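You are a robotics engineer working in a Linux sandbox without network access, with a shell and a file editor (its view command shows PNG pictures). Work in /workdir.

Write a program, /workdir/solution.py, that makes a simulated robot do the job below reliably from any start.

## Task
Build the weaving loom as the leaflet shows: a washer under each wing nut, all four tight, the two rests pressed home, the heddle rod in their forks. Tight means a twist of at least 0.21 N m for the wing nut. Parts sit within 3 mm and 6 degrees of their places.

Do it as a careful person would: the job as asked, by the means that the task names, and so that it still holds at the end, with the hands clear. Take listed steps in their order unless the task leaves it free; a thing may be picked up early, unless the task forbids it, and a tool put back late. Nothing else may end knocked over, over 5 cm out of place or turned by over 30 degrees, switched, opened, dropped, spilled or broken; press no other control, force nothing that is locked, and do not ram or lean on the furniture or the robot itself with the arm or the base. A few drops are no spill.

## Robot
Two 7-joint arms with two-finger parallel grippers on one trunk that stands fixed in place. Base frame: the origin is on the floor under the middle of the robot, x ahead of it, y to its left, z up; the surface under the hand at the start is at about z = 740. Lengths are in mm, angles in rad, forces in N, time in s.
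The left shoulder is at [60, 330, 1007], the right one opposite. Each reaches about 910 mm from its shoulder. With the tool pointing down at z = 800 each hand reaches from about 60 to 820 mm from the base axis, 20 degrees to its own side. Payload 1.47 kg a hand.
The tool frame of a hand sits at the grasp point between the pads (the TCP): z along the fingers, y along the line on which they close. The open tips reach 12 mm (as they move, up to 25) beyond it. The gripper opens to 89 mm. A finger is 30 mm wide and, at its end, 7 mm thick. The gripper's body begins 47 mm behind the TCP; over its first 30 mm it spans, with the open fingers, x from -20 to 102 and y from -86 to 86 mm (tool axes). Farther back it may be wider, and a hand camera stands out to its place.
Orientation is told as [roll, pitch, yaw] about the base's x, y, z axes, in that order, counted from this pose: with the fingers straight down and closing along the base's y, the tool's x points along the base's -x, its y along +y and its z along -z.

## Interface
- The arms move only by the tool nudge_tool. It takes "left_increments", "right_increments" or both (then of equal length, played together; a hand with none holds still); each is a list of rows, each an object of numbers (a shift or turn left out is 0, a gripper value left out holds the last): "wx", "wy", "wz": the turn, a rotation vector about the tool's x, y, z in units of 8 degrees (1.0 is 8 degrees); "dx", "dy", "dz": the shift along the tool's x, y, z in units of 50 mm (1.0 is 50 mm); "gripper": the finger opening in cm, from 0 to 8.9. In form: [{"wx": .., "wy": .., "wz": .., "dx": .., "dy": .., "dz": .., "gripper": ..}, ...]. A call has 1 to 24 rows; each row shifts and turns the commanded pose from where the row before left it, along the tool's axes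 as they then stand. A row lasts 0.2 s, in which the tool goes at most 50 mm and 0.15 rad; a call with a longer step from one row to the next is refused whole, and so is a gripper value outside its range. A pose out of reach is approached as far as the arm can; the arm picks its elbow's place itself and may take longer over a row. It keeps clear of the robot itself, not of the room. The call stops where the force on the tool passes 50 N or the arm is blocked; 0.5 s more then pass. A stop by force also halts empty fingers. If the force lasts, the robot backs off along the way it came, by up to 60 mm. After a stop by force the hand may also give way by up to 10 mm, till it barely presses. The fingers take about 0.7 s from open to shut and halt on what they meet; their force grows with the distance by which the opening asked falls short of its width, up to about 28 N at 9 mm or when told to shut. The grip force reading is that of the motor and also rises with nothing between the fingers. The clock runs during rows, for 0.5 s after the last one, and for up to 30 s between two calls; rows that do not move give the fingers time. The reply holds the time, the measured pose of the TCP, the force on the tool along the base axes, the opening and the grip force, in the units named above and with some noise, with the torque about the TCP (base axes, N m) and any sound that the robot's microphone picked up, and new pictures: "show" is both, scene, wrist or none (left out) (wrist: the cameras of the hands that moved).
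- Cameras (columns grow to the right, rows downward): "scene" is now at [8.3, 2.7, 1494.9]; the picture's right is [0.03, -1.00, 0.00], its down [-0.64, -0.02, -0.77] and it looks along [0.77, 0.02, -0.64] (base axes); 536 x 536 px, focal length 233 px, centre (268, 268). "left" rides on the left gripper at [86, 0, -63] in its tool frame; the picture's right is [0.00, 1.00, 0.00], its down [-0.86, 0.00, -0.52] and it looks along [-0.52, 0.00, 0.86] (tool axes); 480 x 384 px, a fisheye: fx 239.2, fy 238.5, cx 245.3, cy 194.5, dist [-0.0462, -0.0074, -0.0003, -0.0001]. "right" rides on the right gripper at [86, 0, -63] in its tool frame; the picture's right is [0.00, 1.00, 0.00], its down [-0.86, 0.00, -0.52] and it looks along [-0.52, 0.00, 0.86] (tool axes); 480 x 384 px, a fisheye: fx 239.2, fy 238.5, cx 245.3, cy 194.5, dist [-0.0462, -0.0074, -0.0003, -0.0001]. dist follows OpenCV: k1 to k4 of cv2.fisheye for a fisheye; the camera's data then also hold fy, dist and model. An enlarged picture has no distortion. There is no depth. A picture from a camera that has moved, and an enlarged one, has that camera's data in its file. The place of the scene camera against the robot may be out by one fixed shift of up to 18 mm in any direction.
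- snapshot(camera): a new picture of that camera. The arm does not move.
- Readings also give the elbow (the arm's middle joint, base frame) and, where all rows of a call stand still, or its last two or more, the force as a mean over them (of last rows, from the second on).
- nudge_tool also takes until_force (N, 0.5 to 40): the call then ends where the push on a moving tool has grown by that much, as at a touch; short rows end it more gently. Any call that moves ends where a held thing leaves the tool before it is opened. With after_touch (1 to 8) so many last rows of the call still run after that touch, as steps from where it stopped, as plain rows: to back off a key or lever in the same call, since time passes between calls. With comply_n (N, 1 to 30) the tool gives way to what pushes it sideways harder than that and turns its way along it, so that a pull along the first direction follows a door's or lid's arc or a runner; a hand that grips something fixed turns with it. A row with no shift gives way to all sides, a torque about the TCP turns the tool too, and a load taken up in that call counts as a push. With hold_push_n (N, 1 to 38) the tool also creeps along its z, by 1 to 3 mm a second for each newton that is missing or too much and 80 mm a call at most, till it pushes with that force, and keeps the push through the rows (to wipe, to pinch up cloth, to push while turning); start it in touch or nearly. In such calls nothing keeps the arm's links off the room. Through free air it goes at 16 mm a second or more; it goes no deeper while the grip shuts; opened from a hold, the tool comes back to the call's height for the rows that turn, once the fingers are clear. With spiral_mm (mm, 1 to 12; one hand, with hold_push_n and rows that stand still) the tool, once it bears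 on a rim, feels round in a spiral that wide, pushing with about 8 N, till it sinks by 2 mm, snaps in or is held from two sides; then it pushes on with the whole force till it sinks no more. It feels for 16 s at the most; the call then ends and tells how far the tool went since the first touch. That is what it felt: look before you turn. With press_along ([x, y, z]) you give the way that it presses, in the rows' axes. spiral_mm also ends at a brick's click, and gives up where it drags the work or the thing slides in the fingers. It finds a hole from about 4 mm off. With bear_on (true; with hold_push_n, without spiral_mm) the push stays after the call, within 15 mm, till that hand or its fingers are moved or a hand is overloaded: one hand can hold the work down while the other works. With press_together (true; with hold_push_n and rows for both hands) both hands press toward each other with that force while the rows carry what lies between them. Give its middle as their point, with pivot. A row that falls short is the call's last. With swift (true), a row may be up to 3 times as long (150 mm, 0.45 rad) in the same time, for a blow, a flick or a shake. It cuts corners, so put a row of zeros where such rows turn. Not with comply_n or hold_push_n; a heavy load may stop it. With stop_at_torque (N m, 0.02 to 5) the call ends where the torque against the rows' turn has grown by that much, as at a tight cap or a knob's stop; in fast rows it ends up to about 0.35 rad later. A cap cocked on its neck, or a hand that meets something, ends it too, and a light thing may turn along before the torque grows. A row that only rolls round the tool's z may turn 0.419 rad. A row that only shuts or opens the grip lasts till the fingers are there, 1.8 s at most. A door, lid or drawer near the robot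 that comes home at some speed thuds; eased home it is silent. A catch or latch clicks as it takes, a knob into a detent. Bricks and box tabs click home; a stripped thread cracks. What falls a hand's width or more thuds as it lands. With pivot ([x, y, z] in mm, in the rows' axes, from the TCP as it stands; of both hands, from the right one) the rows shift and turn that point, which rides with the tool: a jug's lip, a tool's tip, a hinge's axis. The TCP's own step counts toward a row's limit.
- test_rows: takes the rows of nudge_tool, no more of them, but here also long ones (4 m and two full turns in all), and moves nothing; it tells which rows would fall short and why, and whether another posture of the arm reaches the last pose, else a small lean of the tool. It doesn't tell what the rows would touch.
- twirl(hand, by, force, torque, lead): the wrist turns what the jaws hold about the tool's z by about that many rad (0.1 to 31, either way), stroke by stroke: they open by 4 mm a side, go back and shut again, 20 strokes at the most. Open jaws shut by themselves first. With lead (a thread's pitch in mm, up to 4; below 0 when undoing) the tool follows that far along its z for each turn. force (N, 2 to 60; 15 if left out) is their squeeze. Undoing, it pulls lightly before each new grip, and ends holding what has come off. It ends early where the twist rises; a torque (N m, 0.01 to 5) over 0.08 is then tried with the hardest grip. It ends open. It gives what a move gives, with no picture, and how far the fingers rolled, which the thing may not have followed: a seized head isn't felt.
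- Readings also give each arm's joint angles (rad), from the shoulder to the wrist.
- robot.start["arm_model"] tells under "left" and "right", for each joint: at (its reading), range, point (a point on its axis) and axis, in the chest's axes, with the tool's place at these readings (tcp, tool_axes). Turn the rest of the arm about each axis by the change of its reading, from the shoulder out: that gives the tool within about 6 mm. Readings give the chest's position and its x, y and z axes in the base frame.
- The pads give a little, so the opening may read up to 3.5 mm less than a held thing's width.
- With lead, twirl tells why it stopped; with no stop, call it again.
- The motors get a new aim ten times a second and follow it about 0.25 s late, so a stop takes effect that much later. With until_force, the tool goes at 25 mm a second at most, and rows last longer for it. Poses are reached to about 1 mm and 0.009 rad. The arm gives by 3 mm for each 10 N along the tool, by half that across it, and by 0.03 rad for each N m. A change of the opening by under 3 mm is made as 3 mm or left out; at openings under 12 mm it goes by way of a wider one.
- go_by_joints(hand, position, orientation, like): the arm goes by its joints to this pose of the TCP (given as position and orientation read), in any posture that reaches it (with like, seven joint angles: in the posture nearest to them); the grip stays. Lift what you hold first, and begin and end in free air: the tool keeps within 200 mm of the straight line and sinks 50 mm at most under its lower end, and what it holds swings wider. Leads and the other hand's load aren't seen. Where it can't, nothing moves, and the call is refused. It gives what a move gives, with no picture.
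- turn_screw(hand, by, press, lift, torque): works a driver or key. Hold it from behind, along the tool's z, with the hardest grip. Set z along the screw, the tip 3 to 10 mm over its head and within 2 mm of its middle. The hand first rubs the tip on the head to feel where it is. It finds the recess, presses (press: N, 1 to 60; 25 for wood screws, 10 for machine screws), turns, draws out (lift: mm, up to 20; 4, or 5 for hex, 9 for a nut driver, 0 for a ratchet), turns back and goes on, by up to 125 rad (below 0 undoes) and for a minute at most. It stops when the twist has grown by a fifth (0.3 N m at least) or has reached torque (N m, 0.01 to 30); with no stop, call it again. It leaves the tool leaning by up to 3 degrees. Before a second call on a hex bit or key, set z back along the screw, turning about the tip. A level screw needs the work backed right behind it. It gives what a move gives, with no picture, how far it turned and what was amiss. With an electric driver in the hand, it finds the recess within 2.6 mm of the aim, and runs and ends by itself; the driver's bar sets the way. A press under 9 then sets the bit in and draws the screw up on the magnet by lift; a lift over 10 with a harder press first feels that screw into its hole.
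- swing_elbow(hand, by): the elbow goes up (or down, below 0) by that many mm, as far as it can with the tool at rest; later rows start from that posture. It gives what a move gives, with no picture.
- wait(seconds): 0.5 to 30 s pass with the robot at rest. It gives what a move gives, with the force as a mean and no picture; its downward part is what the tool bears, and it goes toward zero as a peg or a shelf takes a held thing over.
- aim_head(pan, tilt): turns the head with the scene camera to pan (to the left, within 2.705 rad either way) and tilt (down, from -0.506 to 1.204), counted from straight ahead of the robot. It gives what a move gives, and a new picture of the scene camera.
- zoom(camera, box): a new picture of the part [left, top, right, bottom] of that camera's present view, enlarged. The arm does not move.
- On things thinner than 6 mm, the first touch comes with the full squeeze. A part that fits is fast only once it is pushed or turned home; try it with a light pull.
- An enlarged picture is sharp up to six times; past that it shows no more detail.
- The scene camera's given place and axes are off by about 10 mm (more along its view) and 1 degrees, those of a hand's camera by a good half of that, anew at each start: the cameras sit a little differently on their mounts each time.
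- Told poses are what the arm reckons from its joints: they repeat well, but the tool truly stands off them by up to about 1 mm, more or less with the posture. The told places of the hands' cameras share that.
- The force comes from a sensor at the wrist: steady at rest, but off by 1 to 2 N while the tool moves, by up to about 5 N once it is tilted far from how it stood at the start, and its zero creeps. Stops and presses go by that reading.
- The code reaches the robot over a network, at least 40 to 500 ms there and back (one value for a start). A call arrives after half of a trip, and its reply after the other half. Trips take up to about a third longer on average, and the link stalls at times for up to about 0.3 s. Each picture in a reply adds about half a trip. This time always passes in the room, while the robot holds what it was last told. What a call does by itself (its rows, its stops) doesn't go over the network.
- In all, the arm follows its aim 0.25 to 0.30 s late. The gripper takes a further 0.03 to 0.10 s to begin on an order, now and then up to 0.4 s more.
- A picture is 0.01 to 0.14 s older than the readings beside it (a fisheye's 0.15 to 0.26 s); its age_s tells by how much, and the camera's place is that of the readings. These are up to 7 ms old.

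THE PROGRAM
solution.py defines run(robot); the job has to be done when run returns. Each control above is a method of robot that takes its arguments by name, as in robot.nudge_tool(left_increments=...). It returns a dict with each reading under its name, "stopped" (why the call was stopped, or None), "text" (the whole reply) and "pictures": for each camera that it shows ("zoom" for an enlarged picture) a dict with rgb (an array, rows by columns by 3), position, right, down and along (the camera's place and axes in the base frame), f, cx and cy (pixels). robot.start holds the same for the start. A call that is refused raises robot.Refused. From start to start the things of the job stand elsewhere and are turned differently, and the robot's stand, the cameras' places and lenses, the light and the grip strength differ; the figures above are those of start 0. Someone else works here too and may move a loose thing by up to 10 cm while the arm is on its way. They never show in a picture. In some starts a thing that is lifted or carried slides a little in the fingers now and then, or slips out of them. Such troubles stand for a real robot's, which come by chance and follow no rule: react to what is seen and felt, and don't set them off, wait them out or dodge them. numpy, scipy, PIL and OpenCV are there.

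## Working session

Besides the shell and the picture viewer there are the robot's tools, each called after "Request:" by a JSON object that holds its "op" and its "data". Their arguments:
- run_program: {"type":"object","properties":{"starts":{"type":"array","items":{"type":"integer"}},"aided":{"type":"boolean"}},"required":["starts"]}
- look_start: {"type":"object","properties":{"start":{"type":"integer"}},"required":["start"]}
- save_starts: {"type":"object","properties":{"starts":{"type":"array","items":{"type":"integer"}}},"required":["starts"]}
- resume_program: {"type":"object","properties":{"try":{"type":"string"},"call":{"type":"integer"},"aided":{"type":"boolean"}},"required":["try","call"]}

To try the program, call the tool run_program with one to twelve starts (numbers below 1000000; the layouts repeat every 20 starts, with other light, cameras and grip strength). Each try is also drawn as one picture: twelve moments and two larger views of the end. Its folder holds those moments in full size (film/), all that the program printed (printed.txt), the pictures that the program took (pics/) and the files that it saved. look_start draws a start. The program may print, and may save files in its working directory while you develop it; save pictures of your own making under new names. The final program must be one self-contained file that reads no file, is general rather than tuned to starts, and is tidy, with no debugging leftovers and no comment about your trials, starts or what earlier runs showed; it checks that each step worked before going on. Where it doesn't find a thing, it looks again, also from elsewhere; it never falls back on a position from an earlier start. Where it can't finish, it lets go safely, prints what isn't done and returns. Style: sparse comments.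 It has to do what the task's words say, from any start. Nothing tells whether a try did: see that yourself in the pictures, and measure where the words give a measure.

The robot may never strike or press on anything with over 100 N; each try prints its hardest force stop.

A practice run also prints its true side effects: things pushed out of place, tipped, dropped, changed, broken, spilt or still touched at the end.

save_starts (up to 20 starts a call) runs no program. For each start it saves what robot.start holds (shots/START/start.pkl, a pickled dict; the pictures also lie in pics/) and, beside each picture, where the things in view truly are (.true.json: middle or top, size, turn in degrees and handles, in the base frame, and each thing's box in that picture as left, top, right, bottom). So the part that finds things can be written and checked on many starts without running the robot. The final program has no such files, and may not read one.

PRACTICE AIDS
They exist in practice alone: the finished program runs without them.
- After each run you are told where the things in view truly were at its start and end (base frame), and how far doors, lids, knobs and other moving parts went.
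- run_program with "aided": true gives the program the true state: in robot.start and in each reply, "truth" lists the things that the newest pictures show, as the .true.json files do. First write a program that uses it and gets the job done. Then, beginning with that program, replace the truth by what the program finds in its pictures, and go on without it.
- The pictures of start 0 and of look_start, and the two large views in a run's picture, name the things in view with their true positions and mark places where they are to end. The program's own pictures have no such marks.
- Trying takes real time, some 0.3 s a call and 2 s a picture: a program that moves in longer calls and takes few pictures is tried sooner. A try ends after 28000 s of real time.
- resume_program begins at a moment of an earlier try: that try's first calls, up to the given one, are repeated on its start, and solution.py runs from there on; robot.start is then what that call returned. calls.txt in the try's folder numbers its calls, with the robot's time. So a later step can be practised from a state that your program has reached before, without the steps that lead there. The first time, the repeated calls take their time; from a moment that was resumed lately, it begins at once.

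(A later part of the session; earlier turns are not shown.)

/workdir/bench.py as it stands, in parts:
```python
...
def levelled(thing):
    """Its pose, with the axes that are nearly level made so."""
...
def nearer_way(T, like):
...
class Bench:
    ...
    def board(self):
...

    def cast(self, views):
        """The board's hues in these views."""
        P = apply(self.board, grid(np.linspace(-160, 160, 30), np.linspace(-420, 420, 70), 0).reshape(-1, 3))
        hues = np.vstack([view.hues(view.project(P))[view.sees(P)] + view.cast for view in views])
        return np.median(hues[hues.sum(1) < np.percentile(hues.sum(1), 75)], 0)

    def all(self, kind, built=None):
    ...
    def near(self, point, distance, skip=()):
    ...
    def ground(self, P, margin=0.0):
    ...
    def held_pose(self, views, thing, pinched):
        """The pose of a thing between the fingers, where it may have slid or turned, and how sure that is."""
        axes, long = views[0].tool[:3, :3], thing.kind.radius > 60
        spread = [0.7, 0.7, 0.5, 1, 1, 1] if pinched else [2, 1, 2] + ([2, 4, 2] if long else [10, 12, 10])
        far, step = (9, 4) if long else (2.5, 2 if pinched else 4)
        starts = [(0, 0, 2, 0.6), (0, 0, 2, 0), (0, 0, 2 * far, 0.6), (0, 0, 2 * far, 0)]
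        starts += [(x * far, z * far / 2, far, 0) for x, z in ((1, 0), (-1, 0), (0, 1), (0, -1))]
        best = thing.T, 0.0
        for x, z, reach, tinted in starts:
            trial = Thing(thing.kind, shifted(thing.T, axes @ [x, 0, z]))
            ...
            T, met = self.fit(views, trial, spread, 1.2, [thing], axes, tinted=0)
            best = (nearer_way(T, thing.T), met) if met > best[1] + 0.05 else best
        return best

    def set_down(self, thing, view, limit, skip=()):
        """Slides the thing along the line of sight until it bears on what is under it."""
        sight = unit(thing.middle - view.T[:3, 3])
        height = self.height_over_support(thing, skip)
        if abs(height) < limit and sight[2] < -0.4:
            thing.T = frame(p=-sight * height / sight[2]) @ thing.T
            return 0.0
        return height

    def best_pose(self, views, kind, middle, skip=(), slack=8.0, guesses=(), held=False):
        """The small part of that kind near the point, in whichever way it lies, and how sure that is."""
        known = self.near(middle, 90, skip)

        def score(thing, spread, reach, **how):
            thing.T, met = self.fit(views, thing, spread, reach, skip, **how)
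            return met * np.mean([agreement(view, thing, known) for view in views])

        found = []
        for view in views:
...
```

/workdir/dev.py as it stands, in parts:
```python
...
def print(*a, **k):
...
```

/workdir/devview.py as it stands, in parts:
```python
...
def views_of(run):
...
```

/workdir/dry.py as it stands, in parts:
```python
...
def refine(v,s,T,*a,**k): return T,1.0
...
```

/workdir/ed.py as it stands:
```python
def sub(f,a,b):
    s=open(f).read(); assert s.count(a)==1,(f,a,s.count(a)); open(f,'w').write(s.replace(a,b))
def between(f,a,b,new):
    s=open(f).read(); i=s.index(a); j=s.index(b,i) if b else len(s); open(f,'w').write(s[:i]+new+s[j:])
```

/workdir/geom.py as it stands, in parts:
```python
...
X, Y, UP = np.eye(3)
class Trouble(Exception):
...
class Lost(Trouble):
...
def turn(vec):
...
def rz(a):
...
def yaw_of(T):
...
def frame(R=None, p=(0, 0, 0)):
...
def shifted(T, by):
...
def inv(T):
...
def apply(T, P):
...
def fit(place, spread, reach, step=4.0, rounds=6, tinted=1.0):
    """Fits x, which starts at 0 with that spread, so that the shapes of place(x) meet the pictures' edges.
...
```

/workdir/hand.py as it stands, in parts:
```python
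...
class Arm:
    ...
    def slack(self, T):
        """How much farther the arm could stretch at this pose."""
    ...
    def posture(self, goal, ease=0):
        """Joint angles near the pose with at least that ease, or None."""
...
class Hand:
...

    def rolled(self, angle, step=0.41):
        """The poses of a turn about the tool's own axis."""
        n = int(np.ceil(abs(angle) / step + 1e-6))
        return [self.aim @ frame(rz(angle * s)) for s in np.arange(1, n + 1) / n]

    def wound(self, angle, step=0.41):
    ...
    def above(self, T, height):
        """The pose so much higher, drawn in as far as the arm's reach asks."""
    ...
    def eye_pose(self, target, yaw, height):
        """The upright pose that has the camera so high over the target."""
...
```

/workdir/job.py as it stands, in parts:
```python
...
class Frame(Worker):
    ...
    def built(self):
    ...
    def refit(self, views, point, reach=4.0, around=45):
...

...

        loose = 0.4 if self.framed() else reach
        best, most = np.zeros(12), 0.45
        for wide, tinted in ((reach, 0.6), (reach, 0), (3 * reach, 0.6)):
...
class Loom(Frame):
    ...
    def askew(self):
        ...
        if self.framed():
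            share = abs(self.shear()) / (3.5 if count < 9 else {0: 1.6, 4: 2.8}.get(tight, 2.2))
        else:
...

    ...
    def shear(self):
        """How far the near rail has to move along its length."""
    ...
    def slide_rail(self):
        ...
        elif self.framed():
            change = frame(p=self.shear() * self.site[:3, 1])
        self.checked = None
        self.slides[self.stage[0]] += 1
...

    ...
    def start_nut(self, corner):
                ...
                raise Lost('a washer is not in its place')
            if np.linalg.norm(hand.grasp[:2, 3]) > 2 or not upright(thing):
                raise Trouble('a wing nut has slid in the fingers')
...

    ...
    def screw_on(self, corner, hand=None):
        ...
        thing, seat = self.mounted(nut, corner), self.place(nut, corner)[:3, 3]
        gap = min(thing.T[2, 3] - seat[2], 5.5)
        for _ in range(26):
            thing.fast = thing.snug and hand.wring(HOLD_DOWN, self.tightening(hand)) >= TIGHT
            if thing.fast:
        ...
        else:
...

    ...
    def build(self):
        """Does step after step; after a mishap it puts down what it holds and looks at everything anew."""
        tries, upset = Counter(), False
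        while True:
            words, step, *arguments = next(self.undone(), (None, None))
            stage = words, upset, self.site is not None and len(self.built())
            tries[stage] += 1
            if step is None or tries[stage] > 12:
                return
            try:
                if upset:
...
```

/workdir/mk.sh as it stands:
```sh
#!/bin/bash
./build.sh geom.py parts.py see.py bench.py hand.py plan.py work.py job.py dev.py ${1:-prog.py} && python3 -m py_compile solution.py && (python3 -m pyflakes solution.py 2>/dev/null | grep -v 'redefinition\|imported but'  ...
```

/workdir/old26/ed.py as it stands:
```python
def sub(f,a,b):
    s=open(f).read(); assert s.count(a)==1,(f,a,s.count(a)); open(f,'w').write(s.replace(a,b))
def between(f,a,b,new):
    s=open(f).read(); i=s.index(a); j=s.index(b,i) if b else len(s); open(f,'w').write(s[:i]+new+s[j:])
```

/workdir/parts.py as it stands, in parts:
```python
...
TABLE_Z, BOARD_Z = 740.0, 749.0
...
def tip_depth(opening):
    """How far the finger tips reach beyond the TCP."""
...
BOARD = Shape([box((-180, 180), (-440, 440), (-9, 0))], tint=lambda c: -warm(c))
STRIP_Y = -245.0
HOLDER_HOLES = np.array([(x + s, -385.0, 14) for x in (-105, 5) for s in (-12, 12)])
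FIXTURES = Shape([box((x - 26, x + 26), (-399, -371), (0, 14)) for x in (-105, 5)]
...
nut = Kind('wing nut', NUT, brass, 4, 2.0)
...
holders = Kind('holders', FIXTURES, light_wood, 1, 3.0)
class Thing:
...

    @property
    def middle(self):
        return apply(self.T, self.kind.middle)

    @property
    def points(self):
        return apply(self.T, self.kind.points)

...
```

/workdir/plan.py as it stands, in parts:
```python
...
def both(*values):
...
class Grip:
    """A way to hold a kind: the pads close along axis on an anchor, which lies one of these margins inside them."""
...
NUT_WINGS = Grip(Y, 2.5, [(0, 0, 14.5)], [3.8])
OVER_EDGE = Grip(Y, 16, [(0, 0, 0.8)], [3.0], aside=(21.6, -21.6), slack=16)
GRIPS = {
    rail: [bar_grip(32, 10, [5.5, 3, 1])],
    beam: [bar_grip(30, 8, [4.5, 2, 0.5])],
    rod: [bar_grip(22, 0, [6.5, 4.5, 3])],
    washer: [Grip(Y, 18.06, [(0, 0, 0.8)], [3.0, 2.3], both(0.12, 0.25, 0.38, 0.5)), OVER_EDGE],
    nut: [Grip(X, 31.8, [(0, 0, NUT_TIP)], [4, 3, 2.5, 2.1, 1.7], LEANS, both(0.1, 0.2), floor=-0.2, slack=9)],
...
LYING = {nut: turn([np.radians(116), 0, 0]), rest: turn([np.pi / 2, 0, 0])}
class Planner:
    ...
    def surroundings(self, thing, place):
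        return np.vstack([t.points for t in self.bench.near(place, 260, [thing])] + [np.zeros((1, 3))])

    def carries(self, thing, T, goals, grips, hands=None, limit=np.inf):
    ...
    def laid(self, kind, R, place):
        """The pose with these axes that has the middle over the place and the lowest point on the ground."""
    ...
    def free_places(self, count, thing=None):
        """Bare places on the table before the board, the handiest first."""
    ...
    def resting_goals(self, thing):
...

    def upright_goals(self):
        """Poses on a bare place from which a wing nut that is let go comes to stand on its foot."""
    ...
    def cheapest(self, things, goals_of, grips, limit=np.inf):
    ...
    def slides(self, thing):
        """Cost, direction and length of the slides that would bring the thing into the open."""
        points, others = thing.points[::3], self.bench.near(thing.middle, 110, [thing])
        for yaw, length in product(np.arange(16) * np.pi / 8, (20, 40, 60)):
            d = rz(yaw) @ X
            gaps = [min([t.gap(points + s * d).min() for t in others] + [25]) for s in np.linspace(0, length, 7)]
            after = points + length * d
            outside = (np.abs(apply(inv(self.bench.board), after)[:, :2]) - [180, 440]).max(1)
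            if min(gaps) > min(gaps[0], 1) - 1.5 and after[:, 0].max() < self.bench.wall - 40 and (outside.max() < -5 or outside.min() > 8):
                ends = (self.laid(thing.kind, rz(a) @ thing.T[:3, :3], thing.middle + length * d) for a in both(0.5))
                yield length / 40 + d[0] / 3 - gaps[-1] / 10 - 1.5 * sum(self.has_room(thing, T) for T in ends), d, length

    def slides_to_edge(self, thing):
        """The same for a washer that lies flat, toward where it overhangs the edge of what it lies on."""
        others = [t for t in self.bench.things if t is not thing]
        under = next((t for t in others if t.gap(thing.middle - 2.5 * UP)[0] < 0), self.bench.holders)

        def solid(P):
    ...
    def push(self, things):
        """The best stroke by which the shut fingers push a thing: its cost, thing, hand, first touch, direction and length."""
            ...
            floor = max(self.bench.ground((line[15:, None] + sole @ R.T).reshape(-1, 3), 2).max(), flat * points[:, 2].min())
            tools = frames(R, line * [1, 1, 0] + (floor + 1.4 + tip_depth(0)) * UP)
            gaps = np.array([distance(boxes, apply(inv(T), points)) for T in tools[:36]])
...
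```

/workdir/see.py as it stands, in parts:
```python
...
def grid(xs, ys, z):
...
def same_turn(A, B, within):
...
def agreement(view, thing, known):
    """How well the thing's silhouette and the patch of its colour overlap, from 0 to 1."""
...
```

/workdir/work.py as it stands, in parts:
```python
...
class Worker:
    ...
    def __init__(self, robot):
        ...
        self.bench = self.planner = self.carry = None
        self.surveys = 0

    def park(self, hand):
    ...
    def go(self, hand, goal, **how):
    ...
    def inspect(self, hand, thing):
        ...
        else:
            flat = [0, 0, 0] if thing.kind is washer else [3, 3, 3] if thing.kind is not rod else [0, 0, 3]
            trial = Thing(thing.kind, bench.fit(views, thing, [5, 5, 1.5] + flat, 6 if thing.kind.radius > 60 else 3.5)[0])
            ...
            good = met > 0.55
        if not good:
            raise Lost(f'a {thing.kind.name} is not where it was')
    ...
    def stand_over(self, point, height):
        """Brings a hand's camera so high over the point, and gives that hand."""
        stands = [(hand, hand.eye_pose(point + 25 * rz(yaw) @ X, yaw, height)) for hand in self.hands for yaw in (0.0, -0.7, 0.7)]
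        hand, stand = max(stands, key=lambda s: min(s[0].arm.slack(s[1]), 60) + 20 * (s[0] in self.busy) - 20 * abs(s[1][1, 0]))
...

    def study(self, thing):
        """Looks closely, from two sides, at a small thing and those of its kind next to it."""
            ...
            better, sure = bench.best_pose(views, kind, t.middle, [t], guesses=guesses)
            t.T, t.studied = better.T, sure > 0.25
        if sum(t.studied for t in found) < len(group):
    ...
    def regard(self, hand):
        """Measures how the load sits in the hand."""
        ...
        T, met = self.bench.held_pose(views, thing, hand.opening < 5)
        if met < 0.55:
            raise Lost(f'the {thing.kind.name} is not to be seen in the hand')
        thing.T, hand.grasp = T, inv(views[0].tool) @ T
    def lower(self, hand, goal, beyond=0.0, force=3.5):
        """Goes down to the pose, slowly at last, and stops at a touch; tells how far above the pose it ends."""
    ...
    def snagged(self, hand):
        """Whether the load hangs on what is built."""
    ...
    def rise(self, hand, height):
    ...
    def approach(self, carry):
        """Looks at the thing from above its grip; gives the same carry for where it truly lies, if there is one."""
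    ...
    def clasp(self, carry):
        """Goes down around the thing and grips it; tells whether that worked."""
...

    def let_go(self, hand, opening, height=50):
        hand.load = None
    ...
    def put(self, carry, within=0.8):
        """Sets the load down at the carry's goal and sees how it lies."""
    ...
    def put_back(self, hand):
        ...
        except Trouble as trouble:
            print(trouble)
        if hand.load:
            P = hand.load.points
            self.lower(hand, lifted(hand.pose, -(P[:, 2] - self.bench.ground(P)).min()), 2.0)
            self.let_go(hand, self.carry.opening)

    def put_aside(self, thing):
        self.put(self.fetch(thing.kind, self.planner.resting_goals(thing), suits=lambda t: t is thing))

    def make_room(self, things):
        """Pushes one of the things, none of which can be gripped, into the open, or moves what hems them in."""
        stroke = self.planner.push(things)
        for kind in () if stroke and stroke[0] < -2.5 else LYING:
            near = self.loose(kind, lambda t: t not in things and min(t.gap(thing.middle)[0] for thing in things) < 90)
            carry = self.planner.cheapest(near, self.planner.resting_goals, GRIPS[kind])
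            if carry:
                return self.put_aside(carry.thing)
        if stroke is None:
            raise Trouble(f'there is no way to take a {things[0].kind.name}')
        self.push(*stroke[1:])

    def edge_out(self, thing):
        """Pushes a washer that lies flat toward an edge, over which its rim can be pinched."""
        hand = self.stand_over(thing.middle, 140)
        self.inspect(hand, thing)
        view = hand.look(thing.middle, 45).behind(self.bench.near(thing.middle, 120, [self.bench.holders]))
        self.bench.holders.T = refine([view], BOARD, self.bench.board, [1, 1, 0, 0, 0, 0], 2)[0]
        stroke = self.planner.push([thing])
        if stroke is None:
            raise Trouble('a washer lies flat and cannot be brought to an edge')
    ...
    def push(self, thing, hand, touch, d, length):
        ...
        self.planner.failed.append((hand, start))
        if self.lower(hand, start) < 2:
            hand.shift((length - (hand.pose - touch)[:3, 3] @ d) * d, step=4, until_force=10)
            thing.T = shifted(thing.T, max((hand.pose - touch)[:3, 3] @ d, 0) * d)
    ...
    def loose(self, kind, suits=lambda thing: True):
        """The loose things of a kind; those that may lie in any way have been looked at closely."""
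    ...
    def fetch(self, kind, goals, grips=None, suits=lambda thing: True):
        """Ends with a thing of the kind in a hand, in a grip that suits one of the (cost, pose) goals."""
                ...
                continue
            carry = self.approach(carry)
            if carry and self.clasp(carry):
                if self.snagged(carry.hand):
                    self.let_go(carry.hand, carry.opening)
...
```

```bash
cd /workdir && cp -r *.py mk.sh /tmp/ 2>/dev/null; mkdir -p bak_r1 && cp geom.py parts.py see.py bench.py hand.py plan.py work.py job.py bak_r1/ && python3 - <<'EOF'
from ed import *
sub('bench.py', """        starts = [(0, 0, 2, 0.6), (0, 0, 2, 0), (0, 0, 2 * far, 0.6), (0, 0, 2 * far, 0)]
""", """        starts = [(0, 0, 2, 0.6), (0, 0, 2, 0), (1.3, 0, 1, 0), (-1.3, 0, 1, 0), (0, 0, 2 * far, 0.6), (0, 0, 2 * far, 0)]
""")
sub('bench.py', """            best = (nearer_way(T, thing.T), met) if met > best[1] + 0.05 else best
        return best
""", """            best = (nearer_way(T, thing.T), met) if met > best[1] + 0.05 else best
        overlap = agreement(views[0], Thing(thing.kind, best[0]), []) if thing.kind in (nut, rest) else 0
        return best[0], max(best[1], np.sqrt(best[1] * overlap))

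    def close_pose(self, views, thing):
        \"\"\"The pose of a bar or a washer that lies near where it was, and the share of its edges that were met.\"\"\"
        flat = [0, 0, 0] if thing.kind is washer else [3, 3, 3] if thing.kind is not rod else [0, 0, 3]
        shifts = [np.zeros(3)] + [r * rz(k * np.pi / 3) @ X for r in (2.5, 5) for k in range(6) if thing.kind is washer]
        best = thing.T, 0.0
        for shift in shifts:
            trial = Thing(thing.kind, shifted(thing.T, shift))
            trial.T = self.fit(views, trial, [5, 5, 1.5] + flat, 6 if thing.kind.radius > 60 else 2, [thing])[0]
            trial.T = self.fit(views, trial, [2, 2, 0.7] + flat, 1.5, [thing], tinted=0.6)[0]
            trial.T = levelled(trial)
            self.set_down(trial, views[0], 4, [thing])
            found = self.fit(views, trial, [2, 2, 0.7, 0.2, 0.2, flat[2]], 1.5, [thing], tinted=0.6)
            best = max(best, found, key=lambda f: f[1])
            if best[1] > 0.75:
                break
        return best
""")
between('work.py', "            flat = [0, 0, 0] if thing.kind is washer", "        if not good:", """            T, met = bench.close_pose(views, thing)
            good = met > 0.55 * self.strictness
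""")
EOF
grep -n 'def between' -A8 ed.py; sed -n '/def inspect/,/thing.studied = T/p' work.py; (python3 t_held.py washer inspect > tmp/a.txt 2>&1 &) ; time python3 t_held.py washer,rest regard; cat tmp/a.txt
```

```text
3:def between(f,a,b,new):
4-    s=open(f).read(); i=s.index(a); j=s.index(b,i) if b else len(s); open(f,'w').write(s[:i]+new+s[j:])
    def inspect(self, hand, thing):
        """Measures where a loose thing lies from where the hand is."""
        bench, views = self.bench, self.pictures_of(hand, thing)
        if thing.kind in LYING:
            found, sure = bench.best_pose(views, thing.kind, thing.middle, [thing], guesses=[thing.T])
            T, good = found.T, sure > (0.25 if same_turn(found.T[:3, :3], thing.T[:3, :3], 0.15) else 0.4)
        else:
            T, met = bench.close_pose(views, thing)
            good = met > 0.55 * self.strictness
        if not good:
            raise Lost(f'a {thing.kind.name} is not where it was')
        thing.T, thing.studied = T, True
240 . . . . . . . . . . 283:0.62>0.69 . . .
242 . . . . . . . . . . . . . . . .
243 . . . . . . . . . . 371:0.99>0.00
244 . . . . . . . . . . .
247 115:0.48>0.99(1.0) 139:0.52>0.99(1.1) . . 169:0.51>0.99(1.1) . . 199:0.51>0.99(1.7) 223:0.50>0.99(1.5) 247:0.51>0.99(1.0) 271:0.52>0.99(1.4) . . . . . . . . . .
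248 . . . . . . . . 266:0.60>0.68 268:0.55>0.68
251 . . . . . . . . 218:0.48>0.64(1.3) 250:0.49>0.64(1.2) 282:0.50>0.65(1.5) 314:0.51>0.65(1.3) 346:0.47>0.63(1.2) 378:0.52>0.66(5.7) 410:0.55>0.69 . . .
253 . . . . . . . . 214:0.71>0.77(0.7) . . . . . . .
256 . . . . . . . . . . . . . . . .
257 . . . . . . . .
910 . . . .
915 . . . .
240 . . . .
242 . . . .
243 . . . 86:0.51>0.52(3.0) 109:0.08>0.81(5.4) 132:0.51>0.52(2.0) 155:0.50>0.52(3.0) 178:0.09>0.52(5.5) . . . . . .
244 . . . .
247 . . . . . . . . . . .
248 . . . .
251 . . . .
253 . . . .
256 . . . .
257 . . . .
910 . . . . . . . .
915 . . 50:0.00>0.07(6.2) . . 73:0.01>0.07(6.4) . . . . 118:0.01>0.02(5.3)
real	1m48.259s
user	1m37.198s
sys	0m0.889s
```

```bash
cd /workdir && python3 - <<'EOF'
from ed import *
sub('bench.py', """            trial.T = self.fit(views, trial, [2, 2, 0.7] + flat, 1.5, [thing], tinted=0.6)[0]
            trial.T = levelled(trial)
""", """            trial.T, met = self.fit(views, trial, [2, 2, 1.2] + flat, 1.5, [thing], tinted=0.6)
            afloat = trial.T, met - 0.15
            trial.T = levelled(trial)
""")
sub('bench.py', """            best = max(best, found, key=lambda f: f[1])""", """            best = max(best, found, afloat, key=lambda f: f[1])""")
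EOF
python3 t_held.py washer inspect 243,247,240
```

```text
243 . . . 86:0.51>0.65(3.6) 109:0.08>0.81(5.4) 132:0.51>0.64(3.2) 155:0.50>0.80(3.7) 178:0.09>0.83(5.2) . . . . . .
247 . . . . . . . . . . .
240 . . . .
```

```bash
cd /workdir && python3 - <<'EOF'
from ed import *
between('work.py', "        stands = [(hand, hand.eye_pose(point + 25", "    def study(", """        stands = [(min(hand.arm.slack(T), 60) + 20 * (hand in self.busy) - 18 * abs(yaw), hand, hand.above(T, 0))
                  for hand, yaw in product(self.hands, both(0.7, 1.4, 2.1)) for T in [hand.eye_pose(point + 25 * rz(yaw) @ X, yaw, height)]]
        for _, hand, stand in sorted(stands, key=lambda s: -s[0]):
            if hand.arm.posture(stand) is not None:
                break
        self.go(hand, stand, opening=89)
        return hand

""")
sub('work.py', "        self.surveys = 0\n", "        self.surveys, self.strictness = 0, 1.0\n")
sub('work.py', "sure > (0.25 if same_turn(found.T[:3, :3], thing.T[:3, :3], 0.15) else 0.4)", "sure > (0.25 if same_turn(found.T[:3, :3], thing.T[:3, :3], 0.15) else 0.4) * self.strictness")
sub('work.py', "better.T, sure > 0.25", "better.T, sure > 0.25 * self.strictness")
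sub('work.py', "        if met < 0.55:\n            raise Lost(f'the {thing.kind.name} is not to be seen", "        if met < 0.55 * self.strictness:\n            raise Lost(f'the {thing.kind.name} is not to be seen")
sub('job.py', "best, most = np.zeros(12), 0.45", "best, most = np.zeros(12), 0.35 * self.strictness")
sub('job.py', """        tries, upset = Counter(), False
""", """        tries, mishaps, upset = Counter(), Counter(), False
""")
sub('job.py', """            stage = words, upset, self.site is not None and len(self.built())
            tries[stage] += 1
            if step is None or tries[stage] > 12:
                return
""", """            count = self.site is not None and len(self.built())
            tries[words, upset, count] += 1
            if step is None or tries[words, upset, count] > 12:
                return
            self.strictness = max(1 - 0.1 * mishaps[count], 0.6)
""")
sub('job.py', """                print(trouble)
                upset = True
""", """                print(trouble)
                mishaps[count] += 1
                upset = True
""")
sub('job.py', "{0: 1.6, 4: 2.8}.get(tight, 2.2)", "{0: 1.6, 1: 2.4}.get(tight, 2.8)")
sub('job.py', "            change = frame(p=self.shear() * self.site[:3, 1])\n", """            play = 1.5 * np.sign(self.shear()) * bool(self.bench.all(nut, built=True))
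            change = frame(p=(self.shear() + play) * self.site[:3, 1])
""")
# board edge
sub('plan.py', """        return np.vstack([t.points for t in self.bench.near(place, 260, [thing])] + [np.zeros((1, 3))])
""", """        rim = self.bench.rim if self.bench.ground(place) < BOARD_Z else np.zeros((1, 3))
        return np.vstack([t.points for t in self.bench.near(place, 260, [thing])] + [rim])
""")
sub('bench.py', """    def cast(self, views):""", """    @property
    def rim(self):
        \"\"\"Points on the sides of the board.\"\"\"
        P = np.vstack([grid(np.arange(-180, 181, 4.0), np.arange(-440, 441, 4.0), z).reshape(-1, 3) for z in (0, -5)])
        return apply(self.board, P[(np.abs(P[:, :2]) == [180, 440]).any(1)])

    def cast(self, views):""")
EOF
grep -n 'class Thing' -A32 parts.py; grep -n "class Kind" -A25 parts.py; grep -n 'HOLDER_HOLES' parts.py
```

```text
103:class Thing:
104-    def __init__(self, kind, T, built=False):
105-        self.kind, self.T, self.built = kind, T, built
106-        self.studied = self.snug = self.fast = False
107-        self.slot = self.offset = None
108-
109-    @property
110-    def middle(self):
111-        return apply(self.T, self.kind.middle)
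112-
113-    @property
114-    def points(self):
115-        return apply(self.T, self.kind.points)
116-
117-    def gap(self, P):
118-        return self.kind.shape.gap(apply(inv(self.T), np.reshape(P, (-1, 3))))
85:class Kind:
86-    def __init__(self, name, shape, colour, count, spacing):
87-        self.name, self.shape, self.colour, self.count = name, shape, colour, count
88-        self.points = shape.surface(spacing)
89-        self.size = np.ptp(shape.V, axis=0)
90-        self.middle = shape.V.min(0) + self.size / 2
91-        self.radius = np.linalg.norm(shape.V - self.middle, axis=1).max()
92-
93-
94-rail = Kind('rail', RAIL, light_wood, 2, 4.5)
95-beam = Kind('beam', BEAM, dark_wood, 2, 4.5)
96-rod = Kind('heddle rod', ROD, dark_wood, 1, 4.0)
97-washer = Kind('washer', WASHER, None, 4, 2.5)
98-nut = Kind('wing nut', NUT, brass, 4, 2.0)
99-rest = Kind('rest', REST, light_wood, 2, 3.0)
100-holders = Kind('holders', FIXTURES, light_wood, 1, 3.0)
101-
102-
103-class Thing:
104-    def __init__(self, kind, T, built=False):
105-        self.kind, self.T, self.built = kind, T, built
106-        self.studied = self.snug = self.fast = False
107-        self.slot = self.offset = None
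108-
109-    @property
110-    def middle(self):
41:HOLDER_HOLES = np.array([(x + s, -385.0, 14) for x in (-105, 5) for s in (-12, 12)])
44:                 [(ring(3.6, z, x, y), UP) for x, y, z in HOLDER_HOLES], warm)
```

```bash
cd /workdir && grep -n 'NUT' parts.py; python3 - <<'EOF'
from ed import *
between('bench.py', "    @property\n    def rim(self):", "    def cast(self, views):", "")
sub('parts.py', "STRIP_Y = -245.0\n", """RIM = np.array([p for z in (0, -5) for s in (1, -1) for p in
                [(x, 440 * s, z) for x in range(-180, 181, 4)] + [(180 * s, y, z) for y in range(-440, 441, 4)]], float)
STRIP_Y = -245.0
""")
sub('plan.py', "rim = self.bench.rim if self", "rim = apply(self.bench.board, RIM) if self")
EOF
./ev 028_start244 1850 1935 | tail -14
```

```text
51:NUT_TIP = 12.2
60:NUT = Shape([lathe([(7.2, 0), (6.05, 8)], n=28), prism(WING, 1.25), prism(WING * [-1, 1], 1.25)],
98:nut = Kind('wing nut', NUT, brass, 4, 2.0)
1931 STEP start_nut 3 r10363
1931 PRINT a nut is missing [42.0, 40.8]
```

```bash
cd /workdir && sed -n 52,62p parts.py; ./lf 028_start244 1325 1400 150 | grep -v gauge; ./lf 028_start244 1930 1990 150 | grep -v gauge; grep -A8 'stock board' runs/028_start244/dev.log | grep 'nut' | sed -E 's/ +/ /g' | tail -12
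```

```text
PRONG = np.array([(5.5, 22), (20, 22), (20, 38), (10, 38), (5.5, 33)])
NUT_TIP = 12.2

STUD = Shape([lathe([(3, RAIL_H - STUD_TOP), (3, -1), (2, 0)], n=20)], only=lambda P, outline: outline)
RAIL = Shape([box((-140, 140), (-16, 16), (0, RAIL_H))] + [STUD.V + [x, 0, STUD_TOP] for x in (-STUD_X, STUD_X)],
             [(ring(3.1, RAIL_H - 0.9, x), UP) for x in (-PEG_X, PEG_X)], warm)
BEAM = Shape([box((-110, 110), (-15, 15), (0, BEAM_H)), box((-55, 55), (-5.5, 5.5), (BEAM_H, 24))],
             [(ring(3.5, BEAM_H, x), UP) for x in (-HOLE_X, HOLE_X)], warm,
             lambda P, outline: (P[:, 2] < BEAM_H + 0.1) & ((np.abs(P[:, 0]) > 60) | (np.abs(P[:, 1]) > 10)))
WASHER = Shape([lathe([(9.03, 0), (9.03, WASHER_H)], n=24)], [(ring(3.33, WASHER_H, n=24), UP)])
NUT = Shape([lathe([(7.2, 0), (6.05, 8)], n=28), prism(WING, 1.25), prism(WING * [-1, 1], 1.25)],
1325 PRINT a wing nut has slipped out of the hand [88.8, 20.8]
1327 survey
1352 locate v217 [-0. -0.2 -0.1 -1.3]
1352 refit v217 [-0.4 -0.6 0.] -0.1 met 0.94
1384 refit v235 [0.1 0.3 0.] 0.2 met 0.73
1384 audit [] built 9 [[0.4, -1.0], [0.6, -1.0]]
1384 STEP start_nut 1 r6579
1384 study <wing nut [519.7 -196.6 756.5] yaw -2.1 tilt 101.5>
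1399 v239 met 0.67 <wing nut [521.3 -197. 756.3] yaw 5.2 tilt 99.4>
1399 study <wing nut [502. -266. 757.9] yaw -50.0 tilt 115.4>

1931 STEP start_nut 3 r10363
1931 PRINT a wing nut is missing [42.0, 40.8]
1934 survey
1955 locate v265 [-1.4 -0.4 -0.6 -0.3]
1955 refit v265 [-1. 0.1 0.] -0.1 met 0.90
1984 refit v283 [-0.2 -0.4 0.] 0.2 met 0.75
1984 audit [] built 11 [[1.1, -0.4], [0.4, -0.4]]
1984 STEP start_nut 3 r10516
1984 study <wing nut [712.5 -231.8 758.3] yaw 91.0 tilt 115.1>

 995.2 #544 <wing nut [ 502.4 -265.8 757.9] yaw -50.2 tilt 116.1> False
 995.2 #544 <wing nut [ 685.7 -244.1 757.9] yaw -138.9 tilt 115.4> False
1384.4 #724 <wing nut [677.1 319.7 787.8] yaw 84.7 tilt 0.0> True
1384.4 #724 <wing nut [ 519.7 -196.6 756.5] yaw -2.1 tilt 101.5> False
1384.4 #724 <wing nut [ 502. -266. 757.9] yaw -50.0 tilt 115.4> False
1984.3 #987 <wing nut [675.1 317.9 787.7] yaw 84.7 tilt 0.0> True
1984.3 #987 <wing nut [671.4 81.9 787.7] yaw 58.7 tilt 0.0> True
1984.3 #987 <wing nut [492.2 320.4 787.7] yaw 81.0 tilt 0.0> True
2365.8 #1171 <wing nut [674.9 317. 787.7] yaw 84.7 tilt 0.0> True
2365.8 #1171 <wing nut [670.5 81.1 787.7] yaw 58.7 tilt 0.0> True
2365.8 #1171 <wing nut [491.9 319.5 787.7] yaw 81.0 tilt 0.0> True
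2365.8 #1171 <wing nut [486.7 83.5 787.7] yaw 47.2 tilt 0.0> True
```

```bash
cd /workdir && grep -n '^WING' parts.py; python3 - <<'EOF'
from ed import *
sub('plan.py', "OVER_EDGE = Grip(", "NUT_ENDS = Grip(UP, nut.size[2], [nut.middle], [5, 3.5, 2.5], both(0.2), both(0.15, 0.3, 0.45), floor=0.3)\nOVER_EDGE = Grip(")
sub('plan.py', "    def upright_goals(self):", '''    def level_goals(self):
        """Poses on a bare place in which a wing nut lies on its side."""
        return [(0.0, self.laid(nut, rz(yaw) @ turn([s * np.pi / 2, 0, 0]), p)) for p in self.free_places(2)
                for yaw in np.arange(8) * np.pi / 4 for s in (1, -1)]

    def upright_goals(self):''')
between('plan.py', "        points, others = thing.points[::3], self.bench.near(thing.middle, 110, [thing])", "                ends = (self.laid(", """        points, others = thing.points[::3], self.bench.near(thing.middle, 110, [thing])
        on_table = self.bench.ground(thing.middle) < BOARD_Z

        def outside(P):
            return (np.abs(apply(inv(self.bench.board), P)[:, :2]) - [180, 440]).max(1)

        def gap(P):
            return min([t.gap(P).min() for t in others] + [outside(P).min() if on_table else 25, 25])

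        for yaw, length in product(np.arange(16) * np.pi / 8, (20, 40, 60)):
            d = rz(yaw) @ X
            gaps, after = [gap(points + s * d) for s in np.linspace(0, length, 7)], points + length * d
            settled = outside(after).min() > 20 or not on_table and outside(after).max() < -5
            if min(gaps) > min(gaps[0], 1) - 1.5 and after[:, 0].max() < self.bench.wall - 40 and settled:
""")
sub('plan.py', "yield length / 40 + d[0] / 3 - gaps[-1] / 10", "yield length / (80 if on_table else 40) + d[0] * length / 60 - gaps[-1] / 10")
sub('plan.py', "(floor + 1.4 + tip_depth(0)) * UP)", "(floor + (0 if flat else 0.8) + tip_depth(0)) * UP)")
between('work.py', "    def put_aside(self, thing):", "    def edge_out(self, thing):", '''    def put_aside(self, thing):
        self.put(self.fetch(thing.kind, self.planner.resting_goals(thing), suits=lambda t: t is thing))

    def make_room(self, things):
        """Moves one of the things, none of which can be gripped as needed, into the open, or moves what hems them in."""
        planner = self.planner
        carry = things[0].kind is nut and planner.cheapest(things, lambda thing: planner.level_goals(), [NUT_ENDS], 8)
        for distance in (45, 90):
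            stroke = None if carry or distance < 90 else planner.push(things)
            for kind in LYING:
                if not carry and not (stroke and stroke[0] < -2.5):
                    near = self.loose(kind, lambda t: t not in things and min(t.gap(thing.middle)[0] for thing in things) < distance)
                    carry = planner.cheapest(near, planner.resting_goals, GRIPS[kind])
        if carry:
            carry = self.take(carry)
            return carry and self.put(carry)
        if stroke is None:
            raise Trouble(f'there is no way to take a {things[0].kind.name}')
        self.push(*stroke[1:])

''')
between('work.py', "            carry = self.approach(carry)\n            if carry and self.clasp(carry):\n                if self.snagged", None, '''            carry = self.take(carry)
            if carry and final:
                return carry
            if carry:
                self.put(carry)
        raise Trouble(f'a {kind.name} could not be taken')
''')
sub('work.py', "    def let_go(self, hand, opening, height=50):", '''    def take(self, carry):
        """Lifts the thing; gives the carry as it turned out, or None if the grip failed."""
        carry = self.approach(carry)
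        if not (carry and self.clasp(carry)):
            return None
        if self.snagged(carry.hand):
            self.let_go(carry.hand, carry.opening)
            raise Lost(f'a {carry.thing.kind.name} is fast on the frame')
        self.rise(carry.hand, 45)
        self.regard(carry.hand)
        return carry

    def let_go(self, hand, opening, height=50):''')
sub('work.py', """        self.bench.holders.T = refine([view], BOARD, self.bench.board, [1, 1, 0, 0, 0, 0], 2)[0]
""", """        self.bench.holders.T = refine([view], BOARD, self.bench.board, [1, 1, 0, 0, 0, 0], 2)[0]
        self.bench.set_down(thing, view, 4)
""")
sub('work.py', "        if self.lower(hand, start) < 2:\n", "        if self.lower(hand, start, 2.5 * (thing.kind is washer), 2.5) < 2:\n")
# eccentric first stroke
sub('job.py', "np.linalg.norm(hand.grasp[:2, 3]) > 2 or", "np.linalg.norm(hand.grasp[:2, 3]) > 4.5 or")
sub('job.py', """        gap = min(thing.T[2, 3] - seat[2], 5.5)
""", """        gap = min(thing.T[2, 3] - seat[2], 5.5)
        pivot = pivot if np.linalg.norm(pivot) > 1.2 else 0 * pivot
""")
EOF
sed -n '/def screw_on/,/def tightening/p' job.py; sed -n '/def set_down/,/return height/p' bench.py
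```

```text
51:WING = np.array([(5.2, 0.9), (12.1, 5.2), (15.9, 12.2), (14.5, 17.4), (9.9, 16.9), (5.0, 7.5)])
    def screw_on(self, corner, hand=None):
        """Runs a nut down by half turns and tightens it; the first nut is left loose until the frame has been checked."""
        first, hand = hand and not self.tight_nuts(), hand or self.pinch_nut(corner)
        thing, seat = self.mounted(nut, corner), self.place(nut, corner)[:3, 3]
        gap = min(thing.T[2, 3] - seat[2], 5.5)
        pivot = pivot if np.linalg.norm(pivot) > 1.2 else 0 * pivot
        for _ in range(26):
            thing.fast = thing.snug and hand.wring(HOLD_DOWN, self.tightening(hand)) >= TIGHT
            if thing.fast:
                break
            start = hand.winding
            stroke = hand.rolled(min(start + 2.8, np.pi), 0.41 if gap > 1.4 else 0.135)
            thing.snug = bool(hand.follow(stroke, hold_push_n=4, stop_at_torque=SNUG))
            gap = max(gap - (start - hand.winding) / 6, 0)
            thing.T = frame(rz(yaw_of(hand.pose)), seat + gap * UP)
            self.mount(thing, corner)
            if thing.snug and first and gap < 1.4:
                hand.follow(hand.rolled(-0.4, 0.2))
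                break
            gap += self.grip_anew(hand, seat + (gap + PINCH_Z) * UP) / 2
        else:
            raise Trouble('a wing nut does not get tight')
        thing.T = frame(rz(yaw_of(hand.pose)), seat)
        self.mount(thing, corner)
        self.let_go(hand, AROUND_NUT, 30)

    def tightening(self, hand):
    def set_down(self, thing, view, limit, skip=()):
        """Slides the thing along the line of sight until it bears on what is under it."""
        sight = unit(thing.middle - view.T[:3, 3])
        height = self.height_over_support(thing, skip)
        if abs(height) < limit and sight[2] < -0.4:
            thing.T = frame(p=-sight * height / sight[2]) @ thing.T
            return 0.0
        return height
```

```bash
cd /workdir && grep -h regrip runs/028_start2*/dev.log | sed -E 's/.*regrip//; s/ +/ /g' | tr '\n' ';' | cut -c1-900; python3 - <<'EOF'
from ed import *
sub('job.py', "        pivot = pivot if np.linalg.norm(pivot) > 1.2 else 0 * pivot\n", "")
sub('job.py', """            start = hand.winding
            stroke = hand.rolled(min(start + 2.8, np.pi), 0.41 if gap > 1.4 else 0.135)
""", """            start, axis = hand.winding, apply(inv(hand.pose), thing.T[:3, 3]) * [1, 1, 0]
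            aside = np.linalg.norm(axis) > 1.8
            stroke = hand.rolled(min(start + 2.8, np.pi), 0.135 if gap < 1.4 or aside else 0.41, axis * aside)
""")
sub('hand.py', '''    def rolled(self, angle, step=0.41):
        """The poses of a turn about the tool's own axis."""
        n = int(np.ceil(abs(angle) / step + 1e-6))
        return [self.aim @ frame(rz(angle * s)) for s in np.arange(1, n + 1) / n]
''', '''    def rolled(self, angle, step=0.41, about=(0, 0, 0)):
        """The poses of a turn about the tool's own axis, or one beside it."""
        n, centre = int(np.ceil(abs(angle) / step + 1e-6)), frame(p=about)
        return [self.aim @ centre @ frame(rz(angle * s)) @ inv(centre) for s in np.arange(1, n + 1) / n]
''')
EOF
cat dry.py | head -120
```

```text
 0 [-0. 1.3 -0.1] 2.8;
import os,sys,pickle,json,time
os.makedirs('tmp/dry',exist_ok=True); src=open('solution.py').read(); root=os.getcwd(); os.chdir('tmp/dry'); exec(compile(src,root+'/solution.py','exec')); os.chdir(root)
def truths(n):
    out=[]
    for m in [n%20]+[k for k in (20,21,40,1007) if k%20==n%20]:
      for cam in ('scene','right','left'):
        for a in json.load(open(f'shots/{m}/pics/000_{cam}.true.json'))['things']:
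            if not any(b['name']==a['name'] and np.linalg.norm(np.subtract(a['centre'],b['centre']))<6 for b in out): out.append(a)
    return out
def true_world(n):
    tr=truths(n); r=[a for a in tr if a['name']=='heddle rod'][0]
    b=Bench.__new__(Bench); b.holders=Thing(holders,frame(p=[r['centre'][0]+10,r['centre'][1]+187,749.]),True); b.things=[b.holders]
    for a in tr:
        k={'loom rail':rail,'warp beam':beam,'heddle rod':rod,'wing nut':nut,'heddle rest':rest}.get(a['name'])
        if k:
            R=rz(np.radians(a['yaw']+180))@turn([-np.radians(a['tilt']),0,0]); R=np.eye(3) if k is rod else R; t=Thing(k,frame(R,a['centre']-R@k.middle))
            h=b.height_over_support(t,())
            if abs(h)<1.5: t.T=lifted(t.T,-h)
            b.things.append(t)
    b.things+=[Thing(washer,b.board@frame(p=[x,STRIP_Y,8])) for x in (-120,-60,0,60)]
    if n<10 and os.path.exists(f'runs/016_start12{n}/state_studied.pkl'):
        b.things=[t for t in b.things if t.kind is not nut]+[Thing(nut,T) for k,T,*_ in pickle.load(open(f'runs/016_start12{n}/state_studied.pkl','rb'))['things'] if k=='wing nut']
    for x in (-150,105,50):
        if len(b.all(nut))<4: b.things.append(Thing(nut,Planner(b,[]).laid(nut,LYING[nut],apply(b.board,[x,-300,0]))))
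    return b
class Fake:
    class Refused(Exception): pass
    def __init__(s,n):
        s.start=pickle.load(open(f'shots/{n}/start.pkl','rb')); s.st=dict(s.start); s.t=0; s.strokes=0; s.twist=0; s.worst=99
        s.arm={h:Arm(s.start['arm_model'][h],s.start['chest position']) for h in ('left','right')}
        s.q={h:np.array(s.st[h+'_joint angles']) for h in s.arm}; s.aim={h:s.arm[h].forward(s.q[h])[0] for h in s.arm}
        for h in s.arm: s.tell(h)
        s.start=dict(s.st)
    def tell(s,h,stopped=None,text=''):
        T=s.arm[h].forward(s.q[h])[0]
        s.st.update({h+'_position':T[:3,3],h+'_orientation':Rot.from_matrix(T[:3,:3]@DOWN).as_euler('xyz'),h+'_joint angles':s.q[h],h+'_ft_torque':[0,0,s.twist],'time_s':s.t,'stopped':stopped,'text':text})
        return dict(s.st)
    def check(s,h):
        if D.job and D.job.bench:
            c,r=s.arm[h].balls(s.q[h]); low=c[:,2]-r<SWING_Z
            if low.any():
                g=min([(t.gap(c[low])-r[low]).min() for t in D.job.bench.things if t is not D.job.hands[h=='right'].load]+[(c[:,2]-r-D.job.bench.ground(c)).min()])
                if g<3: say('ARM NEAR',round(g))
    def nudge_tool(s,**k):
        h='left' if 'left_increments' in k else 'right'; rows=k[h+'_increments']; text=''; stopped=None; s.t+=0.8
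        assert 1<=len(rows)<=24
        for r in rows:
            d=np.array([r.get(a,0) for a in ('dx','dy','dz')])*50; w=np.array([r.get(a,0) for a in ('wx','wy','wz')])*np.radians(8); s.t+=0.2
            if np.linalg.norm(d)>50 or np.linalg.norm(w)>(0.419 if not d.any() and not w[:2].any() else 0.15): raise s.Refused(f'long row {r}')
            s.aim[h]=s.aim[h]@frame(turn(w),d); q=s.arm[h].solve(s.aim[h],s.q[h])
            if q is None: text='out of reach '+str(s.q[h].round(1)); s.aim[h]=s.arm[h].forward(s.q[h])[0]; break
            s.q[h]=q
            if getattr(D,'bearing',0): s.twist+=0.5*w[2]
            if 'gripper' in r:
                o=r['gripper']*10; s.twist=0; s.t+=0.6
                if getattr(D,'width',0) and o<D.width: o=D.width
                s.st[h+'_gripper_width']=o
        s.check(h)
        if k.get('hold_push_n')==20: text='heard: snap'
        if 'stop_at_torque' in k and abs(w[2])<0.15: stopped='torque'
        return s.tell(h,stopped,text)
    def go_by_joints(s,hand,position,orientation,like):
        a,b=s.q[hand],np.array(like); p=np.array([s.arm[hand].forward(q)[0][:3,3] for q in np.linspace(a,b,30)])
        t=np.clip((p-p[0])@(p[-1]-p[0])/max((p[-1]-p[0])@(p[-1]-p[0]),1e-6),0,1); dev=np.linalg.norm(p-p[0]-t[:,None]*(p[-1]-p[0]),axis=1).max()
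        if dev>190 or min(p[0,2],p[-1,2])-p[:,2].min()>45: say('REFUSED',dev); raise s.Refused('far')
        for q in np.linspace(a,b,8): s.q[hand]=q; s.check(hand)
        s.aim[hand]=s.arm[hand].forward(b)[0]; s.t+=1.5+np.abs(a-b).max()*1.2; D.jumps=getattr(D,'jumps',0)+1; return s.tell(hand)
def blank(h,*a):
    v=copy(h.lens); v.tool=h.pose; v.T=h.pose@h.mount; return v
Hand.zoom=blank
Bench.fit=lambda s,views,thing,*a,**k:(thing.T,1.0)
def bp(s,views,kind,middle,skip=(),guesses=(),held=False,**k):
    guess=guesses[0]
    t=Thing(kind,guess)
    if kind is nut and not held and guess[2,2]>0.68: t.T=D.job.planner.laid(nut,rz(yaw_of(guess)),t.middle)
    return t,1.0
Bench.best_pose=bp
Bench.search=lambda s,views,kind,n,*a:(s.things.extend(D.group),D.group)[1]
_st=Loom.study
def study(s,thing):
    D.group=[t for t in s.bench.all(thing.kind,built=False) if not t.studied and np.linalg.norm(t.middle-thing.middle)<2*thing.kind.radius]; _st(s,thing)
Loom.study=study
def fit(place,spread,*a,**k): place(np.zeros(len(spread))); return np.zeros(len(spread))+1e-9,1.0
def agreement(*a): return 1.0
Bench.held_pose=lambda s,views,thing,p:(thing.T,1.0)
def gauge(s,views,kind,slot):
    t=s.mounted(kind,slot); return t and t.T
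Loom.gauge=gauge
_ga=Loom.grip_anew
def grip_anew(s,*a):
    D.width=2.5
    try: return _ga(s,*a)
    finally: D.width=0
Loom.grip_anew=grip_anew
_be=Hand.wring
def wring(s,*a):
    D.bearing=1; s.in_air[2]=-a[0]
    try: return _be(s,*a)
    finally: D.bearing=0; s.in_air[2]=0
Hand.wring=wring
_cl=Loom.clasp
def clasp(s,c):
    D.width=c.grip.width
    try: return _cl(s,c)
    finally: D.width=0
Loom.clasp=clasp
Loom.survey=lambda s:None
_pf=Loom.push
def push(s,t,*a):
    T=t.T; _pf(s,t,*a); say('pushed',brief(t),(t.T-T)[:2,3].round())
    if t.kind in LYING: t.T=s.planner.laid(t.kind,rz(yaw_of(t.T))@LYING[t.kind],t.middle)
Loom.push=push
_sv=save
def save(k):
    os.chdir('tmp/dry'); _sv(0); os.chdir(root)
def refine(v,s,T,*a,**k): return T,1.0
def prepare(s): s.bench=true_world(D.n); s.planner=Planner(s.bench,s.hands); s.busy=list(s.hands); [setattr(h,'aim',h.pose) for h in s.hands]
Loom.prepare=prepare
if __name__=='__main__':
  for n in eval(sys.argv[1]):
```

```bash
cd /workdir && ./mk.sh && (python3 dry.py "[0,3,7,8,11]" > tmp/dry_a.txt 2>&1 &) ; cat > /tmp/t1.py <<'EOF'
import sys; sys.path.insert(0,'/workdir')
from devview import *
V,W=views_of('runs/028_start243')
for w in W:
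    if 336<w['id']<344: print(w['id'],w['why'],[(b[0],round(np.degrees(yaw_of(T)),1)) for k,T,b in w['world'] if k=='wing nut' and b])
for i in (337,338,339,340,341,342): print(i,round(np.degrees(yaw_of(V[i]['tool'])),1))
EOF
python3 /tmp/t1.py; ls runs/028_start243/film; ./lg 028_start243 1940 2040 200 | grep -v gauge | cut -c1-120
```

```text
337 refit [(0, np.float64(90.8)), (1, np.float64(65.7)), (2, np.float64(88.5))]
337 gauge [(0, np.float64(90.8)), (1, np.float64(65.7)), (2, np.float64(88.5))]
337 stock [(0, np.float64(90.8)), (1, np.float64(65.7)), (2, np.float64(88.5))]
339 refit [(0, np.float64(90.8)), (1, np.float64(65.7)), (2, np.float64(88.5))]
339 gauge [(0, np.float64(90.8)), (1, np.float64(65.7)), (2, np.float64(88.5))]
341 refit [(0, np.float64(90.8)), (1, np.float64(65.7)), (2, np.float64(88.5))]
341 gauge [(0, np.float64(90.8)), (1, np.float64(65.7)), (2, np.float64(88.5))]
343 refit [(0, np.float64(90.8)), (1, np.float64(65.7)), (2, np.float64(88.5))]
343 gauge [(0, np.float64(90.8)), (1, np.float64(65.7)), (2, np.float64(88.5))]
337 -64.3
338 17.0
339 -86.0
340 -5.0
341 -64.0
342 21.2
00_0s.png
01_64s.png
02_112s.png
03_220s.png
04_339s.png
05_542s.png
06_757s.png
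07_938s.png
08_1159s.png
09_1584s.png
10_1962s.png
11_2402s.png
1942.2 #1195 refit v333 [0.4 -1.3 0.] 0.0 met 0.79
1942.2 #1195 audit [] built 11 [[1.4, -2.4], [-0.5, -2.4]]
1942.2 #1195 stock board [686.85 171.52 749. 0. 0. 0.96] [2.21 1.11 5.3 -0.37 0.45 -1.17] [6.84 8.23 -8.94 0.51 -0.31 -0
1942.2 #1195 STEP square r11301
1942.2 #1195 loosen_nuts
1955.8 #1201 refit v337 [0.4 0.1 0.] 0.0 met 0.81
1964.2 #1205 lower -0.46 miss [0.71 -0.03] F [-1.2 1. -0.4] w 42.2
1965.5 #1206 grip 0 2.9
1974.3 #1211 wring l [720. 353. 822.] [0.5, 0.6, 22.4, -0.04] +-0.30 [1.7, 0.5, 24.4, -0.17] +-0.70 [-2.0, 0.2, 26.8, -0
1986.1 #1220 refit v339 [0.4 -0.3 0.] -0.1 met 0.71
1998.0 #1227 lower 0.77 miss [0.1 0.11] F [-1.1 0.9 -0.3] w 41.9
1999.3 #1228 grip 0 2.9
2007.5 #1233 wring l [712. 117. 823.] [-0.7, 1.1, 24.4, -0.05] +-0.30 [0.8, -0.3, 25.2, -0.2] +-0.70 [0.1, 0.1, 25.0, -0
2020.1 #1242 refit v341 [0.4 -0.3 0.] 0.1 met 0.82
2028.1 #1246 lower -0.14 miss [0.13 0.08] F [-1.5 0.7 0.] w 41.9
2029.3 #1247 grip 0 2.9
2036.7 #1252 wring l [537. 356. 822.] [-2.4, -0.8, 14.3, -0.09] +-0.30 [-2.1, -0.4, 23.7, -0.1] +-0.70 [-0.9, -1.0, 24.1
```

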